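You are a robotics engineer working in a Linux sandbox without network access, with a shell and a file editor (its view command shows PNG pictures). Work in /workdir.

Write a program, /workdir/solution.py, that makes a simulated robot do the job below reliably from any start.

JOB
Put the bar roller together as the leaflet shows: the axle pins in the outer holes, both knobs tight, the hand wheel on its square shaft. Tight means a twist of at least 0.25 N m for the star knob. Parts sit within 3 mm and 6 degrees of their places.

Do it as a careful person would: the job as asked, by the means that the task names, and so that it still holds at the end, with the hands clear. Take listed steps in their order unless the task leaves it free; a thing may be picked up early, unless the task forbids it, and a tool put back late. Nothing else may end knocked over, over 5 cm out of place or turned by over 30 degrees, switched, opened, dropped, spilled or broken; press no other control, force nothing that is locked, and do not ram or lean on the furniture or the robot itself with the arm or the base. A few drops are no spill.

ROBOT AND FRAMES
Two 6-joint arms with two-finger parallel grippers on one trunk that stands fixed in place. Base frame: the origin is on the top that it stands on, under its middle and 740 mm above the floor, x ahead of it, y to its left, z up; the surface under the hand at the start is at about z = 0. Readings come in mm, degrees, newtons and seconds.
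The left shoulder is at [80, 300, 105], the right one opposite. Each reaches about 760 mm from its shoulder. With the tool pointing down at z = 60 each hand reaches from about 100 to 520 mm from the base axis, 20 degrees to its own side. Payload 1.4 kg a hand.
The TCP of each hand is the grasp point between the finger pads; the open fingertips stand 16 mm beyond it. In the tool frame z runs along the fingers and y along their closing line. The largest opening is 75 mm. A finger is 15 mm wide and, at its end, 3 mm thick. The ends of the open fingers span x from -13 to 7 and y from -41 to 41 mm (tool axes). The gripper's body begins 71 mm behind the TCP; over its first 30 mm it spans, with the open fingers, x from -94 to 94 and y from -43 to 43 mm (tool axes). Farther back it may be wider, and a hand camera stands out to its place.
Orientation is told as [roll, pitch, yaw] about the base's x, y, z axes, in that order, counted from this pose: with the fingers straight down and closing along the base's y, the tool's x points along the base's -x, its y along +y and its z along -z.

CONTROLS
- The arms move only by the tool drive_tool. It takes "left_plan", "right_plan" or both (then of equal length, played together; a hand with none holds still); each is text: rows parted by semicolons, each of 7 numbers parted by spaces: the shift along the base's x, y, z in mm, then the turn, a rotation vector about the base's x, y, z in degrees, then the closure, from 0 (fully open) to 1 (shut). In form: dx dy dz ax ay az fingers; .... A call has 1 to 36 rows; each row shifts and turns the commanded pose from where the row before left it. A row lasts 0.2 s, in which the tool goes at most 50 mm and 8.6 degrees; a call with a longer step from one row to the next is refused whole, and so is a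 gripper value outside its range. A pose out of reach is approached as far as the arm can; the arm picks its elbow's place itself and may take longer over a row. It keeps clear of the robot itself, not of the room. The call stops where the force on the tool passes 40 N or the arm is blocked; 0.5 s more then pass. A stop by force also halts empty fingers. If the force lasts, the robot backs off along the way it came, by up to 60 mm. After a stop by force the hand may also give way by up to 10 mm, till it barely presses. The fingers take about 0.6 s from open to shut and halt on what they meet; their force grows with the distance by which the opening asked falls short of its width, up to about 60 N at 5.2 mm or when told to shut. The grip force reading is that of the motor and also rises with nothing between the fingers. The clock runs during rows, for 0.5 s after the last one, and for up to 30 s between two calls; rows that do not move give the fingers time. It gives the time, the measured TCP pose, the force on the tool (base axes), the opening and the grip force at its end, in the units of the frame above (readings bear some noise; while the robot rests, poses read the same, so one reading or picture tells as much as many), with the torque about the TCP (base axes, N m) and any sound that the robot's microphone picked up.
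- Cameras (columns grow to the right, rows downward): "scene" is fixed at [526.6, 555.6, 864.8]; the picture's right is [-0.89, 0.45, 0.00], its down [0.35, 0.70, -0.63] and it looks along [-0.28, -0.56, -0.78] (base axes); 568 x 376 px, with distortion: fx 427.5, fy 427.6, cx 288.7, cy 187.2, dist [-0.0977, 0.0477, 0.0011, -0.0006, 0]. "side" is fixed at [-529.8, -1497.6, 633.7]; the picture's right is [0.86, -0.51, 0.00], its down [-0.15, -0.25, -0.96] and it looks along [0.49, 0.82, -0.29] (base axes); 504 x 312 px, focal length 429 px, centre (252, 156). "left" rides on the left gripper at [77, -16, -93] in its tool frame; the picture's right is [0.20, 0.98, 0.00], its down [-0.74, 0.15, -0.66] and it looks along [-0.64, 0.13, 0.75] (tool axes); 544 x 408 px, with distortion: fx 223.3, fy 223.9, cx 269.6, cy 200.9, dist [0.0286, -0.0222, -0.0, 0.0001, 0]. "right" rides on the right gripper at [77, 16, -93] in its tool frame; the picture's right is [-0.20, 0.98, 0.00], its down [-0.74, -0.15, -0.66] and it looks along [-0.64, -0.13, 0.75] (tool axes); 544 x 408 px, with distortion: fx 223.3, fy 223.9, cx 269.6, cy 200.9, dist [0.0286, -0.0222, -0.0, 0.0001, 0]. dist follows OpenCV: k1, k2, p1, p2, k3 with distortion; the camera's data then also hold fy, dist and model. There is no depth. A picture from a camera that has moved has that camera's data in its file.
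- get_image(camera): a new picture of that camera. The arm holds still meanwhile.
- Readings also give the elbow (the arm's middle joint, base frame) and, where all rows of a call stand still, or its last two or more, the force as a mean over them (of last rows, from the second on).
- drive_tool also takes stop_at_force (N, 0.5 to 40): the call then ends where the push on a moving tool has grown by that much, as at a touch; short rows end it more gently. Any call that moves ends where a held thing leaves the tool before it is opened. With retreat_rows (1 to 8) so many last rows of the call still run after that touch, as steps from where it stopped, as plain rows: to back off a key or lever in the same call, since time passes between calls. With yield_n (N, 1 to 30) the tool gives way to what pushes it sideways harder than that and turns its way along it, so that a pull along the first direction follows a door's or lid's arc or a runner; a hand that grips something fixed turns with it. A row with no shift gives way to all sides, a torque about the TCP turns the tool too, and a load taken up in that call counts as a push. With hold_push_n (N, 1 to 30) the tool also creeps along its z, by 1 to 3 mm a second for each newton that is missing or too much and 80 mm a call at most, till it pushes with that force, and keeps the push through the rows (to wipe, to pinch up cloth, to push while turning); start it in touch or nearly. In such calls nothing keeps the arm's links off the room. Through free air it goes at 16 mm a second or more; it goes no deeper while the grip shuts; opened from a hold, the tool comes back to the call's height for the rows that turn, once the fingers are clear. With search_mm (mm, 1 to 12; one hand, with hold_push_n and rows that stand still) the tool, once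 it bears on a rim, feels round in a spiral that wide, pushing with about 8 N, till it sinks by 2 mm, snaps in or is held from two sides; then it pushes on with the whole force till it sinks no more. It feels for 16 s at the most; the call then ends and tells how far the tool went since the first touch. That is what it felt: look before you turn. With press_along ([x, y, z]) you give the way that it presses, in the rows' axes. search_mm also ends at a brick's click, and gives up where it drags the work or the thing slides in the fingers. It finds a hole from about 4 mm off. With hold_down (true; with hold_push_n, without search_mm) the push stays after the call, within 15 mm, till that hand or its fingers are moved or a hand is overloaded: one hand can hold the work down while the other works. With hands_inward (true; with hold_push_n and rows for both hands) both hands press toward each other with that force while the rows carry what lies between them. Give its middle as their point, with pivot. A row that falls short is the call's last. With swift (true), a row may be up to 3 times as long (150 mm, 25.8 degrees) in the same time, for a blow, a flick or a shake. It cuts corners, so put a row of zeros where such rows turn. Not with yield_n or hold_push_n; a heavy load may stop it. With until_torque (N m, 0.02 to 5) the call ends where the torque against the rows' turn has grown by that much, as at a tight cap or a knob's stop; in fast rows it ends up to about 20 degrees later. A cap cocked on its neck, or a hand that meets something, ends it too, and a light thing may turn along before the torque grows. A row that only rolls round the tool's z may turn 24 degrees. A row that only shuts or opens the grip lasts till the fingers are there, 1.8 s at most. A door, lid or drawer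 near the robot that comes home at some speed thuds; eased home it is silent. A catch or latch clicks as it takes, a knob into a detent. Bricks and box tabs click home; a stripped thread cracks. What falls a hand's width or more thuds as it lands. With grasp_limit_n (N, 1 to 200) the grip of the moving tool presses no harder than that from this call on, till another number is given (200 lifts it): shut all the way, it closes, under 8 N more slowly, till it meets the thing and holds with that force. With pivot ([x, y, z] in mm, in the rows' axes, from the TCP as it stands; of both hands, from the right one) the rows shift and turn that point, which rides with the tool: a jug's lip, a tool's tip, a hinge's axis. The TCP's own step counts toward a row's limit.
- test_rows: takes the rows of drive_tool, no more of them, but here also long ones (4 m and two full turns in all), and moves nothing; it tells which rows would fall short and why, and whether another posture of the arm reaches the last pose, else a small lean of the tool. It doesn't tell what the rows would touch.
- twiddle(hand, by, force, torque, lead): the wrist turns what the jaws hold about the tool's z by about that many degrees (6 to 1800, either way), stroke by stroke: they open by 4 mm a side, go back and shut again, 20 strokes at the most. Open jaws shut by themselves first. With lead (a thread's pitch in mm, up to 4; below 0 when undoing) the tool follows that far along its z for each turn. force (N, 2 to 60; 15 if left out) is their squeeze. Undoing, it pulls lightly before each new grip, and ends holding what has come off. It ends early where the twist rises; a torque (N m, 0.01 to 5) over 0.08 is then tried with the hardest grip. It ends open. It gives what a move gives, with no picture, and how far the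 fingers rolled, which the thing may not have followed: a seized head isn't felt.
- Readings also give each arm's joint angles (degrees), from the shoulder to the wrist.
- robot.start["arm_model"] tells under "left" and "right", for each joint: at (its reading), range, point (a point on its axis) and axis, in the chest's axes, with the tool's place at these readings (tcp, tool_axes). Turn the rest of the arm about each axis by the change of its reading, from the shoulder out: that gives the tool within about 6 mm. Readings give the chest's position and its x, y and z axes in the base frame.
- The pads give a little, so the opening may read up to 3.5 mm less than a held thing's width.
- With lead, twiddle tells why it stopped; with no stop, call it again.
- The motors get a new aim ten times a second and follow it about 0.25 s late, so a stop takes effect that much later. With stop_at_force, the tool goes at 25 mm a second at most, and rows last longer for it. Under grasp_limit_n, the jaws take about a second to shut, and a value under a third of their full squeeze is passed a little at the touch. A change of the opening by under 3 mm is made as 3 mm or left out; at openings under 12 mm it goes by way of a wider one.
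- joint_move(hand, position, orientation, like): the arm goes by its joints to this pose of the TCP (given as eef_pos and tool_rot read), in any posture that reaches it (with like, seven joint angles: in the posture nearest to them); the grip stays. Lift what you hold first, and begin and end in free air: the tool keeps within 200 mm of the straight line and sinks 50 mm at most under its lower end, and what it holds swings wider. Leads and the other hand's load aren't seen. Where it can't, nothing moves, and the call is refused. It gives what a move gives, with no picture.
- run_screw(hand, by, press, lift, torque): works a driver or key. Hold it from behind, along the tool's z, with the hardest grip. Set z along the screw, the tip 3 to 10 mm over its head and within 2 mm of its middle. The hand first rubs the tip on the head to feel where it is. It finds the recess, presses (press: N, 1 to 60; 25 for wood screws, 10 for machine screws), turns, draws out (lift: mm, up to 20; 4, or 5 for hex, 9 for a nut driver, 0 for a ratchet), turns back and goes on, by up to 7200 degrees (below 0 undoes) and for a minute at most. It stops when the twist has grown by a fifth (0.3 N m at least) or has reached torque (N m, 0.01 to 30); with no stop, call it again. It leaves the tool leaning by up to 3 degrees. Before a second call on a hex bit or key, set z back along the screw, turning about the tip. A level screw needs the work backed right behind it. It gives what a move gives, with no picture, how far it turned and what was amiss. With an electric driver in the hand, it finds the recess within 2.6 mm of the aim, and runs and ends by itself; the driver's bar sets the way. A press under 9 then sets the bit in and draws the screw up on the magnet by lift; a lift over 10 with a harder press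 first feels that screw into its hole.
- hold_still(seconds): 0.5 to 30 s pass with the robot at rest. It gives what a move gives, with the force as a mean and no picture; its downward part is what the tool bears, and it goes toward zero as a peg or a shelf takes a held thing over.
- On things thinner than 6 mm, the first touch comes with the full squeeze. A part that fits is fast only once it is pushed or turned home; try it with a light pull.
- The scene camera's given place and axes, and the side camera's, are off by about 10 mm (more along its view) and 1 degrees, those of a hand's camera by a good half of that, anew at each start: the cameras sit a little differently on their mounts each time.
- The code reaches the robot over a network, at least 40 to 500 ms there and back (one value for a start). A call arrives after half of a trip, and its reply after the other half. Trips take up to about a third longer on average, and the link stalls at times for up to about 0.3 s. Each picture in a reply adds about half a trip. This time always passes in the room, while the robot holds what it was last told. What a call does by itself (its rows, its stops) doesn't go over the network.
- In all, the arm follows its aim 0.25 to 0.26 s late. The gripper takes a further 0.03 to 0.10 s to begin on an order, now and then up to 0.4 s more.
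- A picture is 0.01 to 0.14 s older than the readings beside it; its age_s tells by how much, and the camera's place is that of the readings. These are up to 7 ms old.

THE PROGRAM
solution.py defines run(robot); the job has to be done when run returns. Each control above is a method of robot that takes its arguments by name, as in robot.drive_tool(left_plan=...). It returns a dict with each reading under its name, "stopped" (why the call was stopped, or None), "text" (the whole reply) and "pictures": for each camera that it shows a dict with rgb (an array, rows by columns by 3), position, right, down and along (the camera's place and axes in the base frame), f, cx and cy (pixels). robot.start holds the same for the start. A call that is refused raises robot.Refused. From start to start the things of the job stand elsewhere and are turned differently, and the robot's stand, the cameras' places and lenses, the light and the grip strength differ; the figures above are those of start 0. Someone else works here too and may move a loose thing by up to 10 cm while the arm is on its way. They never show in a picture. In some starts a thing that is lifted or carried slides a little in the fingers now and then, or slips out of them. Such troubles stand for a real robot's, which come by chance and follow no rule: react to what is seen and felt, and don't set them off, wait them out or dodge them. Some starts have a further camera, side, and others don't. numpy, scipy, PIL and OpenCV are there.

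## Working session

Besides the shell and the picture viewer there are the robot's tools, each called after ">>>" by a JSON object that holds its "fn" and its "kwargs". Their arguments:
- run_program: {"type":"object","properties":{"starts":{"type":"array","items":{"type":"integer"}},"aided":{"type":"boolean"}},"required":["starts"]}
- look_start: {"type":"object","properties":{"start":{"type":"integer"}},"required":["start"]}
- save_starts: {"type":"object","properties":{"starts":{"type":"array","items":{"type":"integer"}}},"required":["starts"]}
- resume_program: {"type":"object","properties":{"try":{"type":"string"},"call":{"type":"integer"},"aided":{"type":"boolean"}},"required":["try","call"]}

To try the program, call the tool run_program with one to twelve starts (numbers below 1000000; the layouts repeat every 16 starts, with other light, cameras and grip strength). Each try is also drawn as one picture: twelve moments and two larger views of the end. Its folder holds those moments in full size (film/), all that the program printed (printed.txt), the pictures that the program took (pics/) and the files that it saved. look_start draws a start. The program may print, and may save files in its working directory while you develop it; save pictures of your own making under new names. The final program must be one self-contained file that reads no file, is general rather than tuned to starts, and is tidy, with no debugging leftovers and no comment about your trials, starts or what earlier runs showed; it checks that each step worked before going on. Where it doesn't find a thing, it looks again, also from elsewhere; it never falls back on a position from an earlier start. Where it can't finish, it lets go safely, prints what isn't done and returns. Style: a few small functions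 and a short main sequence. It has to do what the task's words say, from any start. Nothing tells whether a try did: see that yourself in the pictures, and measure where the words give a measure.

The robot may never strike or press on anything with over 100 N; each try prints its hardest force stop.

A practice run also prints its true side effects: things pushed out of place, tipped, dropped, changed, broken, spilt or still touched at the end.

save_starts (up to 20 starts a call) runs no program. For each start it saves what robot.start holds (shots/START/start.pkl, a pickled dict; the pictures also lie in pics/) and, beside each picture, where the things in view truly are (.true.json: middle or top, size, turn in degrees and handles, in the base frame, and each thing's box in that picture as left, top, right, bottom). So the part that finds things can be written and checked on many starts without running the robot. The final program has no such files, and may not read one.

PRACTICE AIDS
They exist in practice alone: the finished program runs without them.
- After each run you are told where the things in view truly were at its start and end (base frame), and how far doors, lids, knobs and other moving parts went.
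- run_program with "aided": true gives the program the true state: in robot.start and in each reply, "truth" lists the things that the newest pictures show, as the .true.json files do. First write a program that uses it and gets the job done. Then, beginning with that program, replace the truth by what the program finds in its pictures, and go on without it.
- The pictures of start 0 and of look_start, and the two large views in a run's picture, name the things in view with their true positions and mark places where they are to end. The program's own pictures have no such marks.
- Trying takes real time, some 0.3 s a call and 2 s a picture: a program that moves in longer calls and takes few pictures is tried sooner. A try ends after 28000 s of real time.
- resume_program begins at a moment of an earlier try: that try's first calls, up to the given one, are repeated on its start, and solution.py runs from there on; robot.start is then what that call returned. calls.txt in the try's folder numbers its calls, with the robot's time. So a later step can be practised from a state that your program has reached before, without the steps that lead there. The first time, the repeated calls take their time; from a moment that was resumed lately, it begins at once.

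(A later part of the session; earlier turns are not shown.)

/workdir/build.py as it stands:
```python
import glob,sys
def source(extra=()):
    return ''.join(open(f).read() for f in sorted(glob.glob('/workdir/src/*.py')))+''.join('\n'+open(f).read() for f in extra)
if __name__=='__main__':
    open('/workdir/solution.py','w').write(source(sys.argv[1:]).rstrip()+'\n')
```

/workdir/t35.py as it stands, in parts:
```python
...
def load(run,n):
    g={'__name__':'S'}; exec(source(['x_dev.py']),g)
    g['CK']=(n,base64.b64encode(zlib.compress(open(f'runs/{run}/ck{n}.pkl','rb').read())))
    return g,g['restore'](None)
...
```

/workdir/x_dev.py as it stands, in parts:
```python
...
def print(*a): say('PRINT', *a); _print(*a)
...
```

>>> {"fn": "run_program", "kwargs": {"starts": [28,31,25,29,21,19], "aided": true}}

```text
start 28: the program ran to its end; ended at 1319 s after 940 calls; force stops 0; side effects: none; picture: runs/028_start28/film.png
truly, at the start (base frame, mm): axle pin middle [276.0, 272.0, 39.0], turned -90.0 degrees; idle roller middle [176.0, 175.0, 15.0], turned 118.0 degrees; axle pin middle [276.0, 227.0, 39.0], turned -90.0 degrees; idle roller middle [215.0, 21.0, 15.0], turned -75.0 degrees; drive roller middle [222.0, -72.0, 51.0], turned 151.0 degrees; cover plate middle [338.0, -325.0, 15.0], turned 88.0 degrees; hand wheel middle [564.0, -305.0, 14.0], turned 162.0 degrees; star knob middle [179.0, -247.0, 11.0], turned -5.0 degrees; star knob middle [438.0, -313.0, 11.0], turned -43.0 degrees; axle block middle [277.0, 207.0, 11.0], turned -90.0 degrees; leaflet middle [579.0, 52.0, 133.0], turned -98.0 degrees
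truly, at the end (base frame, mm): axle pin middle [316.0, -146.0, 46.0], turned 121.0 degrees; idle roller middle [317.0, -146.0, 43.0], turned -126.0 degrees; axle pin middle [316.0, -14.0, 46.0], turned -119.0 degrees; idle roller middle [316.0, -14.0, 43.0], turned -91.0 degrees; drive roller middle [368.0, -80.0, 64.0], turned 134.0 degrees; cover plate middle [342.0, -80.0, 75.0], turned -90.0 degrees; hand wheel middle [368.0, -80.0, 108.0], turned -137.0 degrees; star knob middle [372.0, -156.0, 79.0], turned 144.0 degrees; star knob middle [372.0, -4.0, 79.0], turned 135.0 degrees; axle block middle [277.0, 207.0, 11.0], turned -90.0 degrees; leaflet middle [579.0, 52.0, 133.0], turned -98.0 degrees
the drive roller slipped out of the fingers
the left arm was stopped: stopped in row 1 (right hand): the held thing left the tool; the commanded pose is now the measured one
The bar roller is put together.
calls 940 sim 1319 s cpu 201 s

start 31: the program ran to its end; ended at 788 s after 574 calls; force stops 0; side effects: none; picture: runs/028_start31/film.png
truly, at the start (base frame, mm): axle pin middle [215.0, 136.0, 39.0], turned -124.0 degrees; idle roller middle [454.0, 205.0, 15.0], turned 126.0 degrees; axle pin middle [190.0, 98.0, 39.0], turned -124.0 degrees; idle roller middle [345.0, 15.0, 15.0], turned -144.0 degrees; drive roller middle [168.0, -177.0, 51.0], turned 124.0 degrees; cover plate middle [217.0, -495.0, 15.0], turned 175.0 degrees; hand wheel middle [616.0, -442.0, 14.0], turned -1.0 degrees; star knob middle [224.0, -346.0, 11.0], turned 18.0 degrees; star knob middle [471.0, -292.0, 11.0], turned -32.0 degrees; axle block middle [179.0, 82.0, 11.0], turned -124.0 degrees; leaflet middle [611.0, -39.0, 133.0], turned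 -89.0 degrees
truly, at the end (base frame, mm): axle pin middle [259.0, 58.0, 6.0], turned -33.0 degrees; idle roller middle [454.0, 205.0, 15.0], turned 126.0 degrees; axle pin middle [316.0, -114.0, 46.0], turned -162.0 degrees; idle roller middle [345.0, 15.0, 15.0], turned -144.0 degrees; drive roller middle [168.0, -177.0, 51.0], turned 124.0 degrees; cover plate middle [217.0, -495.0, 15.0], turned 175.0 degrees; hand wheel middle [616.0, -442.0, 14.0], turned -1.0 degrees; star knob middle [224.0, -346.0, 11.0], turned 18.0 degrees; star knob middle [471.0, -292.0, 11.0], turned -32.0 degrees; axle block middle [178.0, 81.0, 11.0], turned -124.0 degrees
the pin slipped out of the fingers
the pin is not where it should be
the pin is not where it should be
the pin cannot be reached
the pin cannot be reached
the pin cannot be reached
the pin cannot be reached
the pin cannot be reached
the pin cannot be reached
the pin cannot be reached
the pin cannot be reached
the pin cannot be reached
Giving up, as it keeps going wrong. Not done: pin, idle roller, idle roller, drive roller, cover, knob, knob, knob, wheel
calls 574 sim 788 s cpu 107 s

start 25: the program ran to its end; ended at 1513 s after 930 calls; force stops 0; side effects: none; picture: runs/028_start25/film.png
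truly, at the start (base frame, mm): axle pin middle [109.0, 98.0, 39.0], turned -57.0 degrees; idle roller middle [334.0, 68.0, 15.0], turned 155.0 degrees; axle pin middle [134.0, 60.0, 39.0], turned -57.0 degrees; idle roller middle [446.0, -222.0, 15.0], turned 124.0 degrees; drive roller middle [365.0, -23.0, 51.0], turned -70.0 degrees; cover plate middle [371.0, -423.0, 15.0], turned 91.0 degrees; hand wheel middle [582.0, -401.0, 14.0], turned -12.0 degrees; star knob middle [160.0, -345.0, 11.0], turned -163.0 degrees; star knob middle [145.0, -479.0, 11.0], turned -108.0 degrees; axle block middle [145.0, 44.0, 11.0], turned -57.0 degrees; leaflet middle [606.0, -60.0, 133.0], turned -90.0 degrees
truly, at the end (base frame, mm): axle pin middle [316.0, -246.0, 46.0], turned -105.0 degrees; idle roller middle [316.0, -246.0, 43.0], turned 121.0 degrees; axle pin middle [316.0, -114.0, 46.0], turned -84.0 degrees; idle roller middle [316.0, -114.0, 43.0], turned 168.0 degrees; drive roller middle [368.0, -180.0, 64.0], turned -28.0 degrees; cover plate middle [343.0, -180.0, 75.0], turned -90.0 degrees; hand wheel middle [368.0, -180.0, 108.0], turned -29.0 degrees; star knob middle [372.0, -256.0, 79.0], turned 52.0 degrees; star knob middle [372.0, -104.0, 79.0], turned -153.0 degrees; axle block middle [145.0, 44.0, 11.0], turned -56.0 degrees
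the cover is not where it should be
The bar roller is put together.
calls 930 sim 1513 s cpu 219 s

start 29: the program ran to its end; ended at 1384 s after 862 calls; force stops 0; side effects: none; picture: runs/028_start29/film.png
truly, at the start (base frame, mm): axle pin middle [219.0, 144.0, 39.0], turned -127.0 degrees; idle roller middle [332.0, 127.0, 15.0], turned 2.0 degrees; axle pin middle [192.0, 109.0, 39.0], turned -127.0 degrees; idle roller middle [132.0, -181.0, 15.0], turned 174.0 degrees; drive roller middle [396.0, 7.0, 51.0], turned -3.0 degrees; cover plate middle [329.0, -459.0, 15.0], turned 75.0 degrees; hand wheel middle [515.0, -411.0, 14.0], turned -165.0 degrees; star knob middle [459.0, -197.0, 11.0], turned 48.0 degrees; star knob middle [214.0, -349.0, 11.0], turned 123.0 degrees; axle block middle [179.0, 93.0, 11.0], turned -127.0 degrees; leaflet middle [604.0, -31.0, 133.0], turned -92.0 degrees
truly, at the end (base frame, mm): axle pin middle [316.0, -246.0, 46.0], turned 78.0 degrees; idle roller middle [315.0, -246.0, 43.0], turned -115.0 degrees; axle pin middle [316.0, -114.0, 46.0], turned -120.0 degrees; idle roller middle [315.0, -115.0, 43.0], turned -156.0 degrees; drive roller middle [368.0, -180.0, 64.0], turned -63.0 degrees; cover plate middle [343.0, -180.0, 75.0], turned -90.0 degrees; hand wheel middle [368.0, -181.0, 108.0], turned -62.0 degrees; star knob middle [372.0, -256.0, 79.0], turned 89.0 degrees; star knob middle [372.0, -104.0, 79.0], turned 67.0 degrees; axle block middle [179.0, 93.0, 11.0], turned -127.0 degrees
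the drive roller slipped out of the fingers
The bar roller is put together.
calls 862 sim 1384 s cpu 188 s

start 21: the program ran to its end; ended at 1741 s after 1212 calls; force stops 0; side effects: none; picture: runs/028_start21/film.png
truly, at the start (base frame, mm): axle pin middle [344.0, 382.0, 39.0], turned -123.0 degrees; idle roller middle [163.0, 79.0, 15.0], turned 91.0 degrees; axle pin middle [319.0, 344.0, 39.0], turned -123.0 degrees; idle roller middle [98.0, 119.0, 15.0], turned -164.0 degrees; drive roller middle [263.0, -54.0, 51.0], turned -27.0 degrees; cover plate middle [297.0, -256.0, 15.0], turned 131.0 degrees; hand wheel middle [500.0, -197.0, 14.0], turned -148.0 degrees; star knob middle [101.0, -169.0, 11.0], turned -96.0 degrees; star knob middle [233.0, 115.0, 11.0], turned 106.0 degrees; axle block middle [308.0, 328.0, 11.0], turned -123.0 degrees; leaflet middle [588.0, 231.0, 133.0], turned -93.0 degrees
truly, at the end (base frame, mm): axle pin middle [316.0, -46.0, 46.0], turned -165.0 degrees; idle roller middle [316.0, 86.0, 43.0], turned 105.0 degrees; axle pin middle [316.0, 86.0, 46.0], turned -165.0 degrees; idle roller middle [316.0, -47.0, 43.0], turned 168.0 degrees; drive roller middle [368.0, 20.0, 64.0], turned 4.0 degrees; cover plate middle [343.0, 20.0, 75.0], turned -90.0 degrees; hand wheel middle [500.0, -197.0, 14.0], turned -148.0 degrees; star knob middle [372.0, -56.0, 79.0], turned 97.0 degrees; star knob middle [372.0, 96.0, 79.0], turned -100.0 degrees; axle block middle [308.0, 328.0, 11.0], turned -123.0 degrees; leaflet middle [588.0, 231.0, 133.0], turned -93.0 degrees
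the knob cannot be reached
the knob cannot be reached
the knob cannot be reached
the knob cannot be reached
the knob cannot be reached
the knob cannot be reached
the knob cannot be reached
the knob cannot be reached
the knob cannot be reached
the knob cannot be reached
the knob cannot be reached
the knob cannot be reached
Giving up, as it keeps going wrong. Not done: knob, wheel
calls 1212 sim 1741 s cpu 182 s

start 19: the program ran to its end; ended at 1061 s after 754 calls; force stops 0; side effects: none; picture: runs/028_start19/film.png
truly, at the start (base frame, mm): axle pin middle [339.0, 171.0, 39.0], turned -108.0 degrees; idle roller middle [450.0, 74.0, 15.0], turned 152.0 degrees; axle pin middle [326.0, 128.0, 39.0], turned -108.0 degrees; idle roller middle [224.0, -119.0, 15.0], turned 173.0 degrees; drive roller middle [205.0, -28.0, 51.0], turned -173.0 degrees; cover plate middle [422.0, -366.0, 15.0], turned -92.0 degrees; hand wheel middle [590.0, -400.0, 14.0], turned -33.0 degrees; star knob middle [431.0, -8.0, 11.0], turned -29.0 degrees; star knob middle [191.0, -230.0, 11.0], turned -142.0 degrees; axle block middle [319.0, 109.0, 11.0], turned -108.0 degrees; leaflet middle [601.0, 4.0, 133.0], turned -88.0 degrees
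truly, at the end (base frame, mm): axle pin middle [316.0, -64.0, 46.0], turned -150.0 degrees; idle roller middle [316.0, -196.0, 43.0], turned 63.0 degrees; axle pin middle [316.0, -196.0, 46.0], turned -75.0 degrees; idle roller middle [316.0, -65.0, 43.0], turned -156.0 degrees; drive roller middle [368.0, -130.0, 64.0], turned 165.0 degrees; cover plate middle [343.0, -130.0, 75.0], turned -90.0 degrees; hand wheel middle [368.0, -130.0, 108.0], turned -18.0 degrees; star knob middle [372.0, -206.0, 79.0], turned 137.0 degrees; star knob middle [372.0, -54.0, 79.0], turned -15.0 degrees; axle block middle [319.0, 109.0, 11.0], turned -108.0 degrees
The bar roller is put together.
calls 754 sim 1062 s cpu 155 s
```

```bash
cd /workdir; cat lg.sh tr.sh; grep -n "STEP\|PRINT\|plan\|find\|refused" runs/028_start31/log.txt | head -70
```

```text
#!/bin/bash
# lg.sh try from to [grep -v pattern]
awk -v a=$2 -v b=$3 '{n=substr($1,2)+0; if (substr($1,1,1)=="[" && n>=a && n<=b) print}' runs/$1/log.txt | grep -v -E "${4:-zzzz}" | sed -E 's/^\[([0-9]+) [0-9]+s\]/\1/; s/ +/ /g; s/\[ /[/g; s/ \]/]/g; s/-0\. /0 /g; s/\. / /g' | cut -c1-${W:-190}
#!/bin/bash
# tr.sh TRY before after : log lines around each PRINT
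grep -v -E " grip | STEP TROUBLE" runs/$1/log.txt | grep -B${2:-10} -A${3:-3} -E "PRINT (the|no|it)" | head -${4:-60} | sed -E 's/^\[([0-9]+) [0-9]+s\]/\1/; s/ +/ /g; s/\[ /[/g; s/ \]/]/g; s/-0\. /0 /g; s/\. / /g' | cut -c1-170
1:[0 0s] STEP
2:[40 50s] find base True [ 315.5 -177.1    0.     0.     0.     0.1]
3:[40 50s] find leaflet True [510.4 -37.7   0.   -0.   -0.    1.6]
4:[40 50s] find wheel True [ 615.6 -440.6   -0.    -0.1   -0.1   -1.5]
5:[40 50s] find cover True [ 217.6 -465.6    0.    -0.     0.   -94.8]
6:[40 50s] find block True [ 177.5   83.4   -0.    -0.1    0.  -123.9]
7:[40 50s] find drive roller True [ 167.2 -173.8    0.    -0.     0.1   25.3]
8:[40 50s] find knob True [ 223.  -342.9   -0.     0.     0.    18.7]
9:[40 50s] find knob True [ 469.5 -289.2   -0.     0.    -0.    41.2]
10:[40 50s] find idle roller True [343.6  18.1  -0.    0.    0.    0. ]
11:[40 50s] find idle roller True [451.  207.8  -0.    0.    0.    0. ]
13:[43 81s] plan knob right 1.2 tilt 10 
15:[44 81s] plan knob right 1.3 tilt 10 
16:[44 81s] STEP pin (0, 66)
18:[47 86s] plan pin right 1.2 tilt 10 
55:[81 122s] STEP pin (0, -66)
57:[84 124s] plan pin right 2.6 tilt 25 
75:[97 141s] PRINT the pin slipped out of the fingers
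76:[97 141s] STEP TROUBLE
80:[142 200s] plan pin right 2.6 tilt 25 
87:[145 205s] PRINT the pin is not where it should be
88:[145 205s] STEP TROUBLE
92:[189 260s] plan pin right 2.9 tilt 25 
99:[192 270s] PRINT the pin is not where it should be
100:[192 270s] STEP TROUBLE
103:[234 326s] find pin True [ 29.5 207.5   6.    0.2  90.   -0.2]
104:[234 326s] PRINT the pin cannot be reached
105:[234 326s] STEP TROUBLE
108:[276 384s] PRINT the pin cannot be reached
109:[276 384s] STEP TROUBLE
112:[318 439s] PRINT the pin cannot be reached
113:[318 439s] STEP TROUBLE
116:[360 495s] PRINT the pin cannot be reached
117:[360 495s] STEP TROUBLE
120:[402 552s] PRINT the pin cannot be reached
121:[402 552s] STEP TROUBLE
124:[444 609s] PRINT the pin cannot be reached
125:[444 609s] STEP TROUBLE
128:[486 667s] PRINT the pin cannot be reached
129:[486 667s] STEP TROUBLE
132:[528 723s] PRINT the pin cannot be reached
133:[528 723s] STEP TROUBLE
136:[570 779s] PRINT the pin cannot be reached
137:[570 779s] PRINT Giving up, as it keeps going wrong. Not done: pin, idle roller, idle roller, drive roller, cover, knob, knob, knob, wheel
138:[570 779s] STEP TROUBLE
141:[574 788s] STEP END
142:[574 788s] PRINT calls 574 sim 788 s cpu 107 s
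```

```bash
cd /workdir && grep -n "STEP\|PRINT\|plan\|find" runs/028_start21/log.txt | sed -n 12,50p; grep "refused" runs/028_start21/log.txt | head -40
```

```text
13:[43 83s] plan knob left 1.9 tilt 15 
15:[46 85s] plan knob right 3.0 tilt 15 
16:[46 85s] STEP pin (0, 66)
18:[49 88s] plan pin left 1.0 tilt 10 
63:[91 132s] STEP pin (0, -66)
65:[94 133s] plan pin left 1.9 tilt 10 
105:[131 175s] STEP idle roller (0, 66)
107:[134 179s] plan idle roller left 1.8 tilt 10 
158:[185 235s] STEP idle roller (0, -66)
160:[188 237s] plan idle roller right 2.9 tilt 20 
207:[235 293s] STEP drive roller (52, 0)
209:[238 296s] plan drive roller left 2.9 tilt 15 
261:[290 357s] STEP cover (0, 0)
263:[293 360s] plan cover right 0.4 tilt 10 RELAY [170. -45.   0.  -0.  -0. -90.]
303:[335 407s] plan cover left 2.6 tilt 15 
353:[385 473s] STEP knob (56, 76)
355:[388 475s] plan knob left 1.8 tilt 15 
522:[573 811s] STEP knob (56, -76)
524:[576 812s] plan knob right 3.0 tilt 15 
697:[746 1125s] STEP knob (56, 76)
698:[746 1125s] PRINT the knob cannot be reached
699:[746 1125s] STEP TROUBLE
702:[788 1179s] PRINT the knob cannot be reached
703:[788 1179s] STEP TROUBLE
706:[830 1235s] PRINT the knob cannot be reached
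707:[830 1235s] STEP TROUBLE
710:[872 1292s] PRINT the knob cannot be reached
711:[872 1292s] STEP TROUBLE
714:[914 1347s] PRINT the knob cannot be reached
715:[914 1347s] STEP TROUBLE
718:[956 1403s] PRINT the knob cannot be reached
719:[956 1403s] STEP TROUBLE
722:[998 1458s] PRINT the knob cannot be reached
723:[998 1458s] STEP TROUBLE
726:[1040 1514s] PRINT the knob cannot be reached
727:[1040 1514s] STEP TROUBLE
730:[1082 1568s] PRINT the knob cannot be reached
731:[1082 1568s] STEP TROUBLE
734:[1124 1624s] PRINT the knob cannot be reached
```

```bash
cd /workdir && ./lg.sh 028_start31 84 240 " grip "; cat V.py t35.py
```

```text
84 plan pin right 2.6 tilt 25 
85 travel right [70.8 30.2 72.3 52.5 91.1 -2.4] [212.7 133.8 100.1]
86 block ok 0.77/1.6/47 [177.3 84.1 0 0 0 -123.9] TRUE 179 82 z0 t0 y-124
86 pin ok 0.76/0.6/68 [213.6 138.1 4.9 -0.6 -0.3 -123.9] TRUE 215 136 z5 t0 y-124
87 glide [0.6 -1.4 -0.7] [-0.2 0.1 0.2] F [0.3, -1.3, 0.3] L
88 block ok 0.79/1.6/45 [177.4 84.2 0 0 0.1 -123.9] TRUE 179 82 z0 t0 y-124
88 pin ok 0.77/1.0/68 [213.7 138.1 4.9 -0.4 -0.4 -123.9] TRUE 215 136 z5 t0 y-124
89 glide [-1.1 0.1 0.7] [-0.2 0.1 -0.] F [0.5, -0.2, 1.8] L
90 glide [0.8 0.1 -0.3] [-0.1 -0.2 -0.] F [1.8, 5.0, 0.6] L
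91 glide [-0.5 0.4 -0.9] [0 -0.1 -0.] F [-1.6, -7.4, -1.7] L
92 block ok 0.78/0.7/50 [177.3 84.2 0 0 0 -123.9] TRUE 179 82 z0 t0 y-124
92 pin ok 0.75/0.8/68 [213.7 138 5 -0.4 -0.5 -123.9] TRUE 215 136 z5 t0 y-124
94 pin ok 0.68/0.6/32 H[23.3 0.3 49.5 -35.8 4.7 -161.4] B[-101.2 315.4 5.4 -0.2 -0.4 -124.] TRUE 214 136 z5 t0 y-124
95 glide [-0.2 -1.9 -4.6] [0 0.8 -0.] F [-0.4, -3.5, -5.2] L
96 pin ok 0.80/0.6/65 H[24 0.3 49.4 -36.3 4.8 -161.3] B[-101.9 312.1 39.4 -1.2 -1.4 -124.] TRUE 214 133 z38 t1 y-124
97 !! drive_tool ['stopped in row 5 (right hand): the held thing left the tool; the commanded pose is now the measured one']
97 PRINT the pin slipped out of the fingers
97 STEP TROUBLE
98 travel left [0 -30 110 80 90 0.] [215.2 303.5 191.7]
100 travel right [0 -30 110 80 90 0.] [221.9 -291.3 194.6]
142 plan pin right 2.6 tilt 25 
143 travel right [69.9 33.4 66.9 57.3 84.6 -17.] [214.9 136.1 100.4]
144 block ok 0.77/1.7/47 [177.7 84.2 0 0 0 -123.9] TRUE 178 81 z0 t0 y-124
144 pin NO 0.09/0.3/68 [214.5 139.1 4.8 -2 -1.9 -123.9] TRUE 259 58 z-1 t90 y-33
145 block ok 0.76/0.6/46 [177.7 84.2 0 0 0 -123.9] TRUE 178 81 z0 t0 y-124
145 pin NO 0.09/0.2/68 [214.5 139.1 4.8 -2 -1.9 -123.9] TRUE 259 58 z-1 t90 y-33
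145 PRINT the pin is not where it should be
145 STEP TROUBLE
146 travel left [0 -30 110 80 90 0.] [216.5 303.7 192.7]
148 travel right [0 -30 110 80 90 0.] [216.9 -292.3 194.8]
189 plan pin right 2.9 tilt 25 
190 travel right [73.2 31.9 69.5 56.8 104.6 27.1] [211.7 133.2 100.]
191 block ok 0.81/1.7/50 [177.8 84 0 -0.1 0.1 -123.9] TRUE 178 81 z0 t0 y-124
191 pin NO 0.09/0.4/68 [214.2 137.8 4.9 0 -0.5 -123.9] TRUE 259 58 z-1 t90 y-33
192 block ok 0.83/0.1/49 [177.8 84 0 -0.1 0.1 -123.9] TRUE 178 81 z0 t0 y-124
192 pin NO 0.09/0.3/68 [214.2 137.8 4.9 0 -0.5 -123.9] TRUE 259 58 z-1 t90 y-33
192 PRINT the pin is not where it should be
192 STEP TROUBLE
193 travel left [0 -30 110 80 90 0.] [217.6 303.8 193.5]
195 travel right [0 -30 110 80 90 0.] [221.5 -294.4 194.8]
234 find pin True [29.5 207.5 6 0.2 90 -0.2]
234 PRINT the pin cannot be reached
234 STEP TROUBLE
235 travel left [0 -30 110 80 90 0.] [217.7 303.7 193.5]
237 travel right [0 -30 110 80 90 0.] [219.5 -293.9 194.]
from S import *
import sys,os,json,glob as _g
class Try:
    def __init__(s,d):
        s.d=d if d.startswith('runs') else 'runs/'+d
        s.views,s.fits,s.calls=pickle.load(open(s.d+'/log.pkl','rb'))
        pics=sorted((f for f in _g.glob(s.d+'/pics/*.json') if not f.endswith('true.json')),key=lambda f:int(os.path.basename(f).split('_')[0]))
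        J=[(f,json.load(open(f))) for f in pics]; s.file={}; k=len(J)-1
        for n in sorted(s.views,reverse=True):
            p,h=s.views[n][:2]
            while k>=0 and not (h in J[k][0] and np.allclose(J[k][1]['position'],p['position'],atol=.06)): k-=1
            s.file[n]=J[k][0][:-5]+'.png'; k-=1
    def view(s,n):
        p,h,op,tone=s.views[n]; v=View({**p,'rgb':cv2.imread(s.file[n])[:,:,::-1]}); v.gripper=gripper_shape(round(op)); v.hand=h; v.opening=op; return v
    def items(s,n,which=4):
        v=s.view(n); out=[]
        for f in s.fits:
            if f[0]==n:
                bl=[(v.gripper,f[7],2)]+[(SHAPES[k],p,.5) for k,p in f[6]]
                out.append((f[1],SHAPES[f[1]],f[which] if f[which] is not None else f[4],bl))
        return v,out
    def show(s,n,kinds=None,which=4,box=None,scale=2,gam=1,marks=True):
        v,it=s.items(n,which); it=[i[1:] for i in it if kinds is None or i[0] in kinds]
        im=show(v,it if marks else [],scale,crop=False,gam=gam)
        if box: im=im[box[1]*scale:box[3]*scale,box[0]*scale:box[2]*scale]
        return im
if __name__=='__main__':
    T=Try(sys.argv[1]); ns=[int(a) for a in sys.argv[2].split(',')]; box=eval(os.environ.get('BOX','None')); sc=int(os.environ.get('SC',1 if len(ns)>2 and not box else 2))
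    mont([T.show(n,box=box,scale=sc,which=int(os.environ.get('W',4)),gam=float(os.environ.get('G',1)),marks=not os.environ.get('RAW')) for n in ns],int(os.environ.get('C',min(3,len(ns)))),labels=ns)
import sys,pickle,base64,zlib,numpy as np
from build import source
def load(run,n):
    g={'__name__':'S'}; exec(source(['x_dev.py']),g)
    g['CK']=(n,base64.b64encode(zlib.compress(open(f'runs/{run}/ck{n}.pkl','rb').read())))
    return g,g['restore'](None)
if __name__=='__main__':
  g,b=load(sys.argv[1],int(sys.argv[2])); globals().update({k:v for k,v in g.items() if k[0]!='_'})
  arm=[a for a in b.arms if a.load][0]; room=Room(b,arm); goal=arm.goal; print(np.degrees(arm.q),np.degrees(goal),arm.pose()[:3,3],arm.pose(q=goal)[:3,3])
  ld=carry(inv(arm.pose())@arm.load.pose(),arm.load.shape.skin); rise=rad([0,-1,0,0.3,0,0])
  for a in (0,6,14):
    route=[arm.q+a*rise,goal+a*rise,goal]
    path=np.concatenate([np.linspace(a,b,int(np.degrees(norm(b-a))/1.5)+2) for a,b in zip([arm.q,*route],route)])
    tool=arm.pose(q=path); tips,body=hand_skin(arm,arm.opening); _,fore,hand=limbs(arm,path); f=lambda x:''.join('.X'[int(not v)] for v in x)
    print(a); print('m',f(arm.chain.margin(path)>3)); print('t',f(room.above(carry(tool,np.r_[tips,ld]),2.5))); print('b',f(room.above(carry(tool,body),7))); print('f',f(room.above(fore,48)))
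    print('o',f(room.other.query(np.concatenate([fore,hand],1))[0].min(1)>105)); print('s',self_gap(arm,path,np.r_[tips,body]).round().astype(int))
```

```bash
cd /workdir && ./lg.sh 028_start21 555 576 " grip " ; ./lg.sh 028_start21 735 750 " grip "
```

```text
555 !! drive_tool ['stopped in row 8 (left hand): the torque grew by the amount asked; the commanded pose is now the measured one']
555 glide [-0.8 -0.8 0.5] [-21.1 0.4 -80.] F [-2.6, 1.7, 0.7] 
558 glide [-3.2 -0.6 0.8] [-0.5 1 0.2] F [-3.5, 2.5, -1.1] 
559 knob NO 0.29/2.2/86 B[56 76 63.8 0 0 161.9] TRUE 372 96 z68 t0 y-96
560 glide [-2.3 -0.5 0.9] [0.3 0.5 0.] F [2.3, -1.8, 0.0] L
561 glide [1 -2.4 0.8] [0.3 -0.2 -0.1] F [-4.6, 3.9, 0.0] L
562 glide [-1.8 0.5 1.4] [0.1 0 -0.1] F [5.4, -3.5, 1.0] L
563 glide [2.2 -1.2 0.8] [0.1 0 -0.1] F [-5.7, 3.0, -0.8] L
564 glide [1.8 -1.5 1.1] [0.5 -0.3 -0.2] F [5.8, -3.7, 2.3] L
565 glide [0.6 -1.8 0.2] [0.4 -0.1 -0.1] F [-0.9, 0.9, 3.3] L
566 glide [1.7 -0.7 0.6] [0.4 -0.3 -0.1] F [0.1, -0.6, 2.4] L
568 !! drive_tool ['stopped in row 4 (left hand): the torque grew by the amount asked; the commanded pose is now the measured one']
568 glide [-2 -1.7 1.2] [-27.4 -0.5 -104.6] F [0.8, 0.7, 0.0] 
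571 glide [0.1 1.1 -0.1] [-0.1 0.2 -0.1] F [-6.4, 4.4, -4.1] 
572 travel left [0 -30 110 80 90 0.] [228.1 304.6 196.9]
573 STEP knob (56, -76)
576 plan knob right 3.0 tilt 15 
735 glide [1.7 -1.3 0.1] [-0.1 -0.7 -1.3] F [1.1, 0.6, 0.4] 
738 glide [-0.3 -0.8 1.1] [0.2 0.3 0.3] F [-5.5, -3.2, -2.8] 
739 knob ?? 0.40/1.5/65 B[56 76 64.3 0 0 150.] TRUE 372 96 z68 t0 y-100
739 knob ok 0.92/1.0/86 B[56 -75.8 66.8 -0.2 0.6 -107.8] TRUE 372 -56 z68 t0 y108
741 !! drive_tool ['stopped in row 3 (right hand): the torque grew by the amount asked; the commanded pose is now the measured one']
741 glide [-0.1 1 1.6] [-28 -0.8 -105.9] F [-0.9, -0.9, 0.3] 
744 glide [1.6 -0.7 0.8] [0.1 0 -0.3] F [-5.4, -3.1, -2.9] 
745 travel right [0 -30 110 80 90 0.] [246.5 -294 203.7]
746 STEP knob (56, 76)
746 PRINT the knob cannot be reached
746 STEP TROUBLE
747 travel left [0 -30 110 80 90 0.] [224.9 304 194.3]
749 travel right [0 -30 110 80 90 0.] [245.6 -293.6 202.5]
```

```bash
cd /workdir && ./lg.sh 028_start21 415 556 " grip |glide .* L$"
```

```text
417 knob ok 0.88/1.1/96 B[56.1 75.8 73.7 -0.3 0.7 -46.2] TRUE 372 96 z75 t0 y26
418 glide [1.1 0.2 -0.3] [0 0 0.2] F [-4.6, 3.2, -2.3] 
419 knob ok 0.90/0.8/89 B[56.1 75.8 73.6 -0.3 1.1 -46.4] TRUE 372 96 z75 t0 y26
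420 travel left [0 -30 110 80 90 0.] [228.7 301.6 196.6]
425 travel left [32.8 21.5 76.8 75.2 102.7 58.3] [376.1 107.2 129.3]
426 knob ok 0.83/1.2/94 B[56 75.9 73.9 -0.5 1.4 -45.8] TRUE 372 96 z75 t0 y26
429 glide [-0.9 -0.7 -0.6] [-0.1 0.1 0.] F [-3.4, 3.5, 0.9] 
430 knob ok 0.74/1.6/97 B[55.9 76 74.2 -0.9 1.4 -45.5] TRUE 372 96 z75 t0 y26
432 glide [0.1 0.7 -1.6] [0.3 0.6 0.1] F [-4.3, 1.8, -2.5] 
435 glide [0.7 0 -0.7] [-0.2 0.1 0.4] F [-5.6, 3.8, -2.8] 
436 knob ok 0.79/0.7/92 B[56.2 76 73.7 0.4 0.1 -165.3] TRUE 372 96 z74 t0 y-94
439 glide [-0.1 0.5 -2.8] [0 -0.1 -0.3] F [-2.1, 0.9, -0.9] 
442 glide [0.6 -0.8 -2.4] [0.3 -0.2 0.2] F [-4.1, 4.5, -1.8] 
443 knob ok 0.75/1.7/99 B[55.9 75.9 73.7 1 1.1 77.2] TRUE 372 96 z74 t0 y147
446 glide [0.1 -0.7 -2.1] [0 0.1 -0.2] F [-10.3, 4.8, -0.6] 
449 glide [0.2 -0.6 -0.9] [0.1 0 -0.] F [-5.8, 5.3, -3.2] 
450 knob ok 0.74/1.4/96 B[55.9 76 73.1 -0.7 0.5 -44.7] TRUE 372 96 z73 t0 y27
453 glide [0.1 -0.4 -1.2] [-0.1 -0.4 -0.4] F [-4.5, 1.8, 0.3] 
456 glide [-0.2 -1.3 -1.6] [0.1 0.2 0.3] F [-6.4, 4.3, -3.1] 
457 knob ok 0.70/0.7/94 B[56.1 75.9 72.5 -0.6 -0.2 -164.] TRUE 372 96 z73 t0 y-93
460 glide [-0.2 -0.3 -0.9] [-0.1 -0.1 -0.3] F [-5.1, 2.3, -0.3] 
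463 glide [-0.4 -0.1 -2.3] [0 -0.1 -0.1] F [-7.0, 5.5, -3.0] 
464 knob ok 0.73/0.8/99 B[56 75.9 72.2 0.3 -0.2 77.] TRUE 372 96 z73 t0 y148
466 glide [-0.2 -0.6 -2.7] [0 0 -0.3] F [-2.6, 1.8, -0.5] 
469 glide [0.4 -0.2 -2.2] [0 0.2 -0.] F [-5.9, 4.6, -2.4] 
470 knob ok 0.71/1.2/97 B[55.9 76 71.8 -0.7 0.6 -43.7] TRUE 372 96 z72 t0 y28
472 glide [0.1 -0.3 -1.6] [0 -0.2 -0.4] F [-1.7, -0.9, -1.0] 
475 glide [0.9 0.2 -1.] [-0.2 -0.2 -0.1] F [-4.6, 2.6, -0.1] 
476 knob ok 0.69/1.0/94 B[56 75.9 71.3 -0.9 0.5 -163.3] TRUE 372 96 z72 t0 y-92
479 glide [-0.7 -1.1 -1.4] [-0.2 0.1 -0.2] F [-6.7, 2.7, -0.4] 
482 glide [0.8 -1 -1.7] [0 0.2 0.2] F [-6.6, 4.4, -2.7] 
483 knob ok 0.71/0.8/99 B[56 76 70.8 0.2 -0.1 77.6] TRUE 372 96 z71 t0 y149
487 glide [-0.3 -0.1 -2.] [0.1 0.1 -0.1] F [-6.2, 2.3, -0.5] 
490 glide [1.1 -0.8 -1.9] [0 0 0.4] F [-3.3, 2.6, -1.5] 
491 knob ok 0.68/1.3/98 B[55.9 76 70.5 -0.6 0.5 -43.1] TRUE 372 96 z71 t0 y29
495 glide [-0.1 0 -2.1] [0.1 0.3 0.] F [-4.1, 1.0, 1.0] 
498 glide [0.1 -0.9 -2.2] [-0.4 0.4 0.3] F [-6.7, 3.4, -2.9] 
499 knob NO 0.43/5.6/98 B[56 76 69.5 0 0 -162.9] TRUE 372 96 z71 t0 y-64
505 glide [-0.1 -0.8 0.5] [0.1 -0.3 -0.5] F [-2.6, 1.3, 0.1] 
508 glide [0.6 -1 -2.8] [-0.2 0.5 0.5] F [-8.2, 3.7, -3.7] 
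509 knob NO 0.50/7.2/95 B[56 76 68.5 0 0 77.7] TRUE 372 96 z70 t0 y177
515 glide [-0.3 -0.5 -2.5] [0.1 0.1 -0.2] F [-7.4, 3.2, -0.4] 
518 glide [0.8 -2.2 -2.3] [-0.2 0.4 0.5] F [-7.8, 5.2, -3.7] 
519 knob NO 0.52/7.1/94 B[56 76 67.7 0 0 -42.2] TRUE 372 96 z70 t0 y56
523 glide [-0.3 -0.7 -0.5] [0 -0.1 -0.3] F [-5.0, 1.7, 0.1] 
526 glide [0.7 -1.5 -1.1] [-0.5 0.8 0.3] F [-2.1, 1.1, -1.1] 
527 knob NO 0.27/1.6/86 B[56 76 66.6 0 0 -162.1] TRUE 372 96 z69 t0 y-63
531 glide [-0.2 -0.3 -1.2] [-0.2 0.5 -0.6] F [-5.6, 2.3, 0.1] 
534 glide [-2.7 -2.9 -0.8] [-0.3 1.5 0.5] F [-8.2, 6.1, -2.5] 
535 knob NO 0.51/7.5/95 B[56 76 65.9 0 0 78.7] TRUE 372 96 z69 t0 y178
539 glide [-0.1 -1.5 -0.6] [0.3 0.2 -0.3] F [-1.3, -1.5, 0.9] 
542 glide [-3 -3 0.2] [-0.6 1.5 0.8] F [-6.1, 3.9, -1.5] 
543 knob NO 0.23/1.4/89 B[56 76 65.1 0 0 -41.1] TRUE 372 96 z68 t0 y58
548 glide [-0.1 -0.7 -0.6] [0.2 0.5 -0.4] F [-6.0, 2.4, 0.5] 
551 glide [-1.7 -1.9 0.8] [-0.6 1.3 0.9] F [-5.2, 3.6, -1.5] 
552 knob NO 0.23/1.9/86 B[56 76 64.1 0 0 -160.8] TRUE 372 96 z68 t0 y-60
555 !! drive_tool ['stopped in row 8 (left hand): the torque grew by the amount asked; the commanded pose is now the measured one']
555 glide [-0.8 -0.8 0.5] [-21.1 0.4 -80.] F [-2.6, 1.7, 0.7] 
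```

```bash
cd /workdir && RAW=1 python3 V.py 028_start31 201,203,205,207,209,211,224,226,228 && python3 -c "
import pickle
v,f,c=pickle.load(open('runs/028_start31/log.pkl','rb')); print([n for n in v if 190<n<240])"
```

```text
Traceback (most recent call last):
  File "/workdir/V.py", line 29, in <module>
    mont([T.show(n,box=box,scale=sc,which=int(os.environ.get('W',4)),gam=float(os.environ.get('G',1)),marks=not os.environ.get('RAW')) for n in ns],int(os.environ.get('C',min(3,len(ns)))),labels=ns)
          ~~~~~~^^^^^^^^^^^^^^^^^^^^^^^^^^^^^^^^^^^^^^^^^^^^^^^^^^^^^^^^^^^^^^^^^^^^^^^^^^^^^^^^^^^^^^^^^^^^^^^^^^^^^^^^^^^^^^^^^^^^^^
  File "/workdir/V.py", line 23, in show
    v,it=s.items(n,which); it=[i[1:] for i in it if kinds is None or i[0] in kinds]
         ~~~~~~~^^^^^^^^^
  File "/workdir/V.py", line 16, in items
    v=s.view(n); out=[]
  File "/workdir/V.py", line 14, in view
    p,h,op,tone=s.views[n]; v=View({**p,'rgb':cv2.imread(s.file[n])[:,:,::-1]}); v.gripper=gripper_shape(round(op)); v.hand=h; v.opening=op; return v
                ~~~~~~~^^^
KeyError: 201
```

```bash
cd /workdir && python3 -c "
import pickle
v,f,c=pickle.load(open('runs/028_start31/log.pkl','rb')); print([n for n in v if 97<n<240])
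for x in f:
    if 97<x[0]<240 and x[1]=='pin': print(x[0],x[5],end='; ')" && RAW=1 python3 V.py 028_start31 198,204,206,208,210,212,227,229,231
```

```text
[103, 105, 107, 109, 111, 113, 115, 117, 119, 122, 124, 126, 128, 130, 132, 134, 136, 138, 144, 145, 151, 153, 155, 157, 159, 161, 163, 165, 167, 170, 172, 174, 176, 178, 180, 182, 184, 186, 191, 192, 198, 200, 202, 204, 206, 208, 210, 212, 214, 217, 219, 221, 223, 225, 227, 229, 231, 233]
115 0; 113 -1; 117 -1; 132 -1; 115 1; 113 1; 107 1; 117 -1; 144 0; 144 -1; 145 0; 145 -1; 161 -1; 163 0; 165 -1; 157 1; 161 0; 163 1; 165 -1; 157 1; 191 0; 191 -1; 192 0; 192 -1; 208 -1; 212 -1; 227 -1; 214 -1; 208 -1; 210 1; 212 -1; 214 -1; 210 1; 227 1; 229 1; 
```

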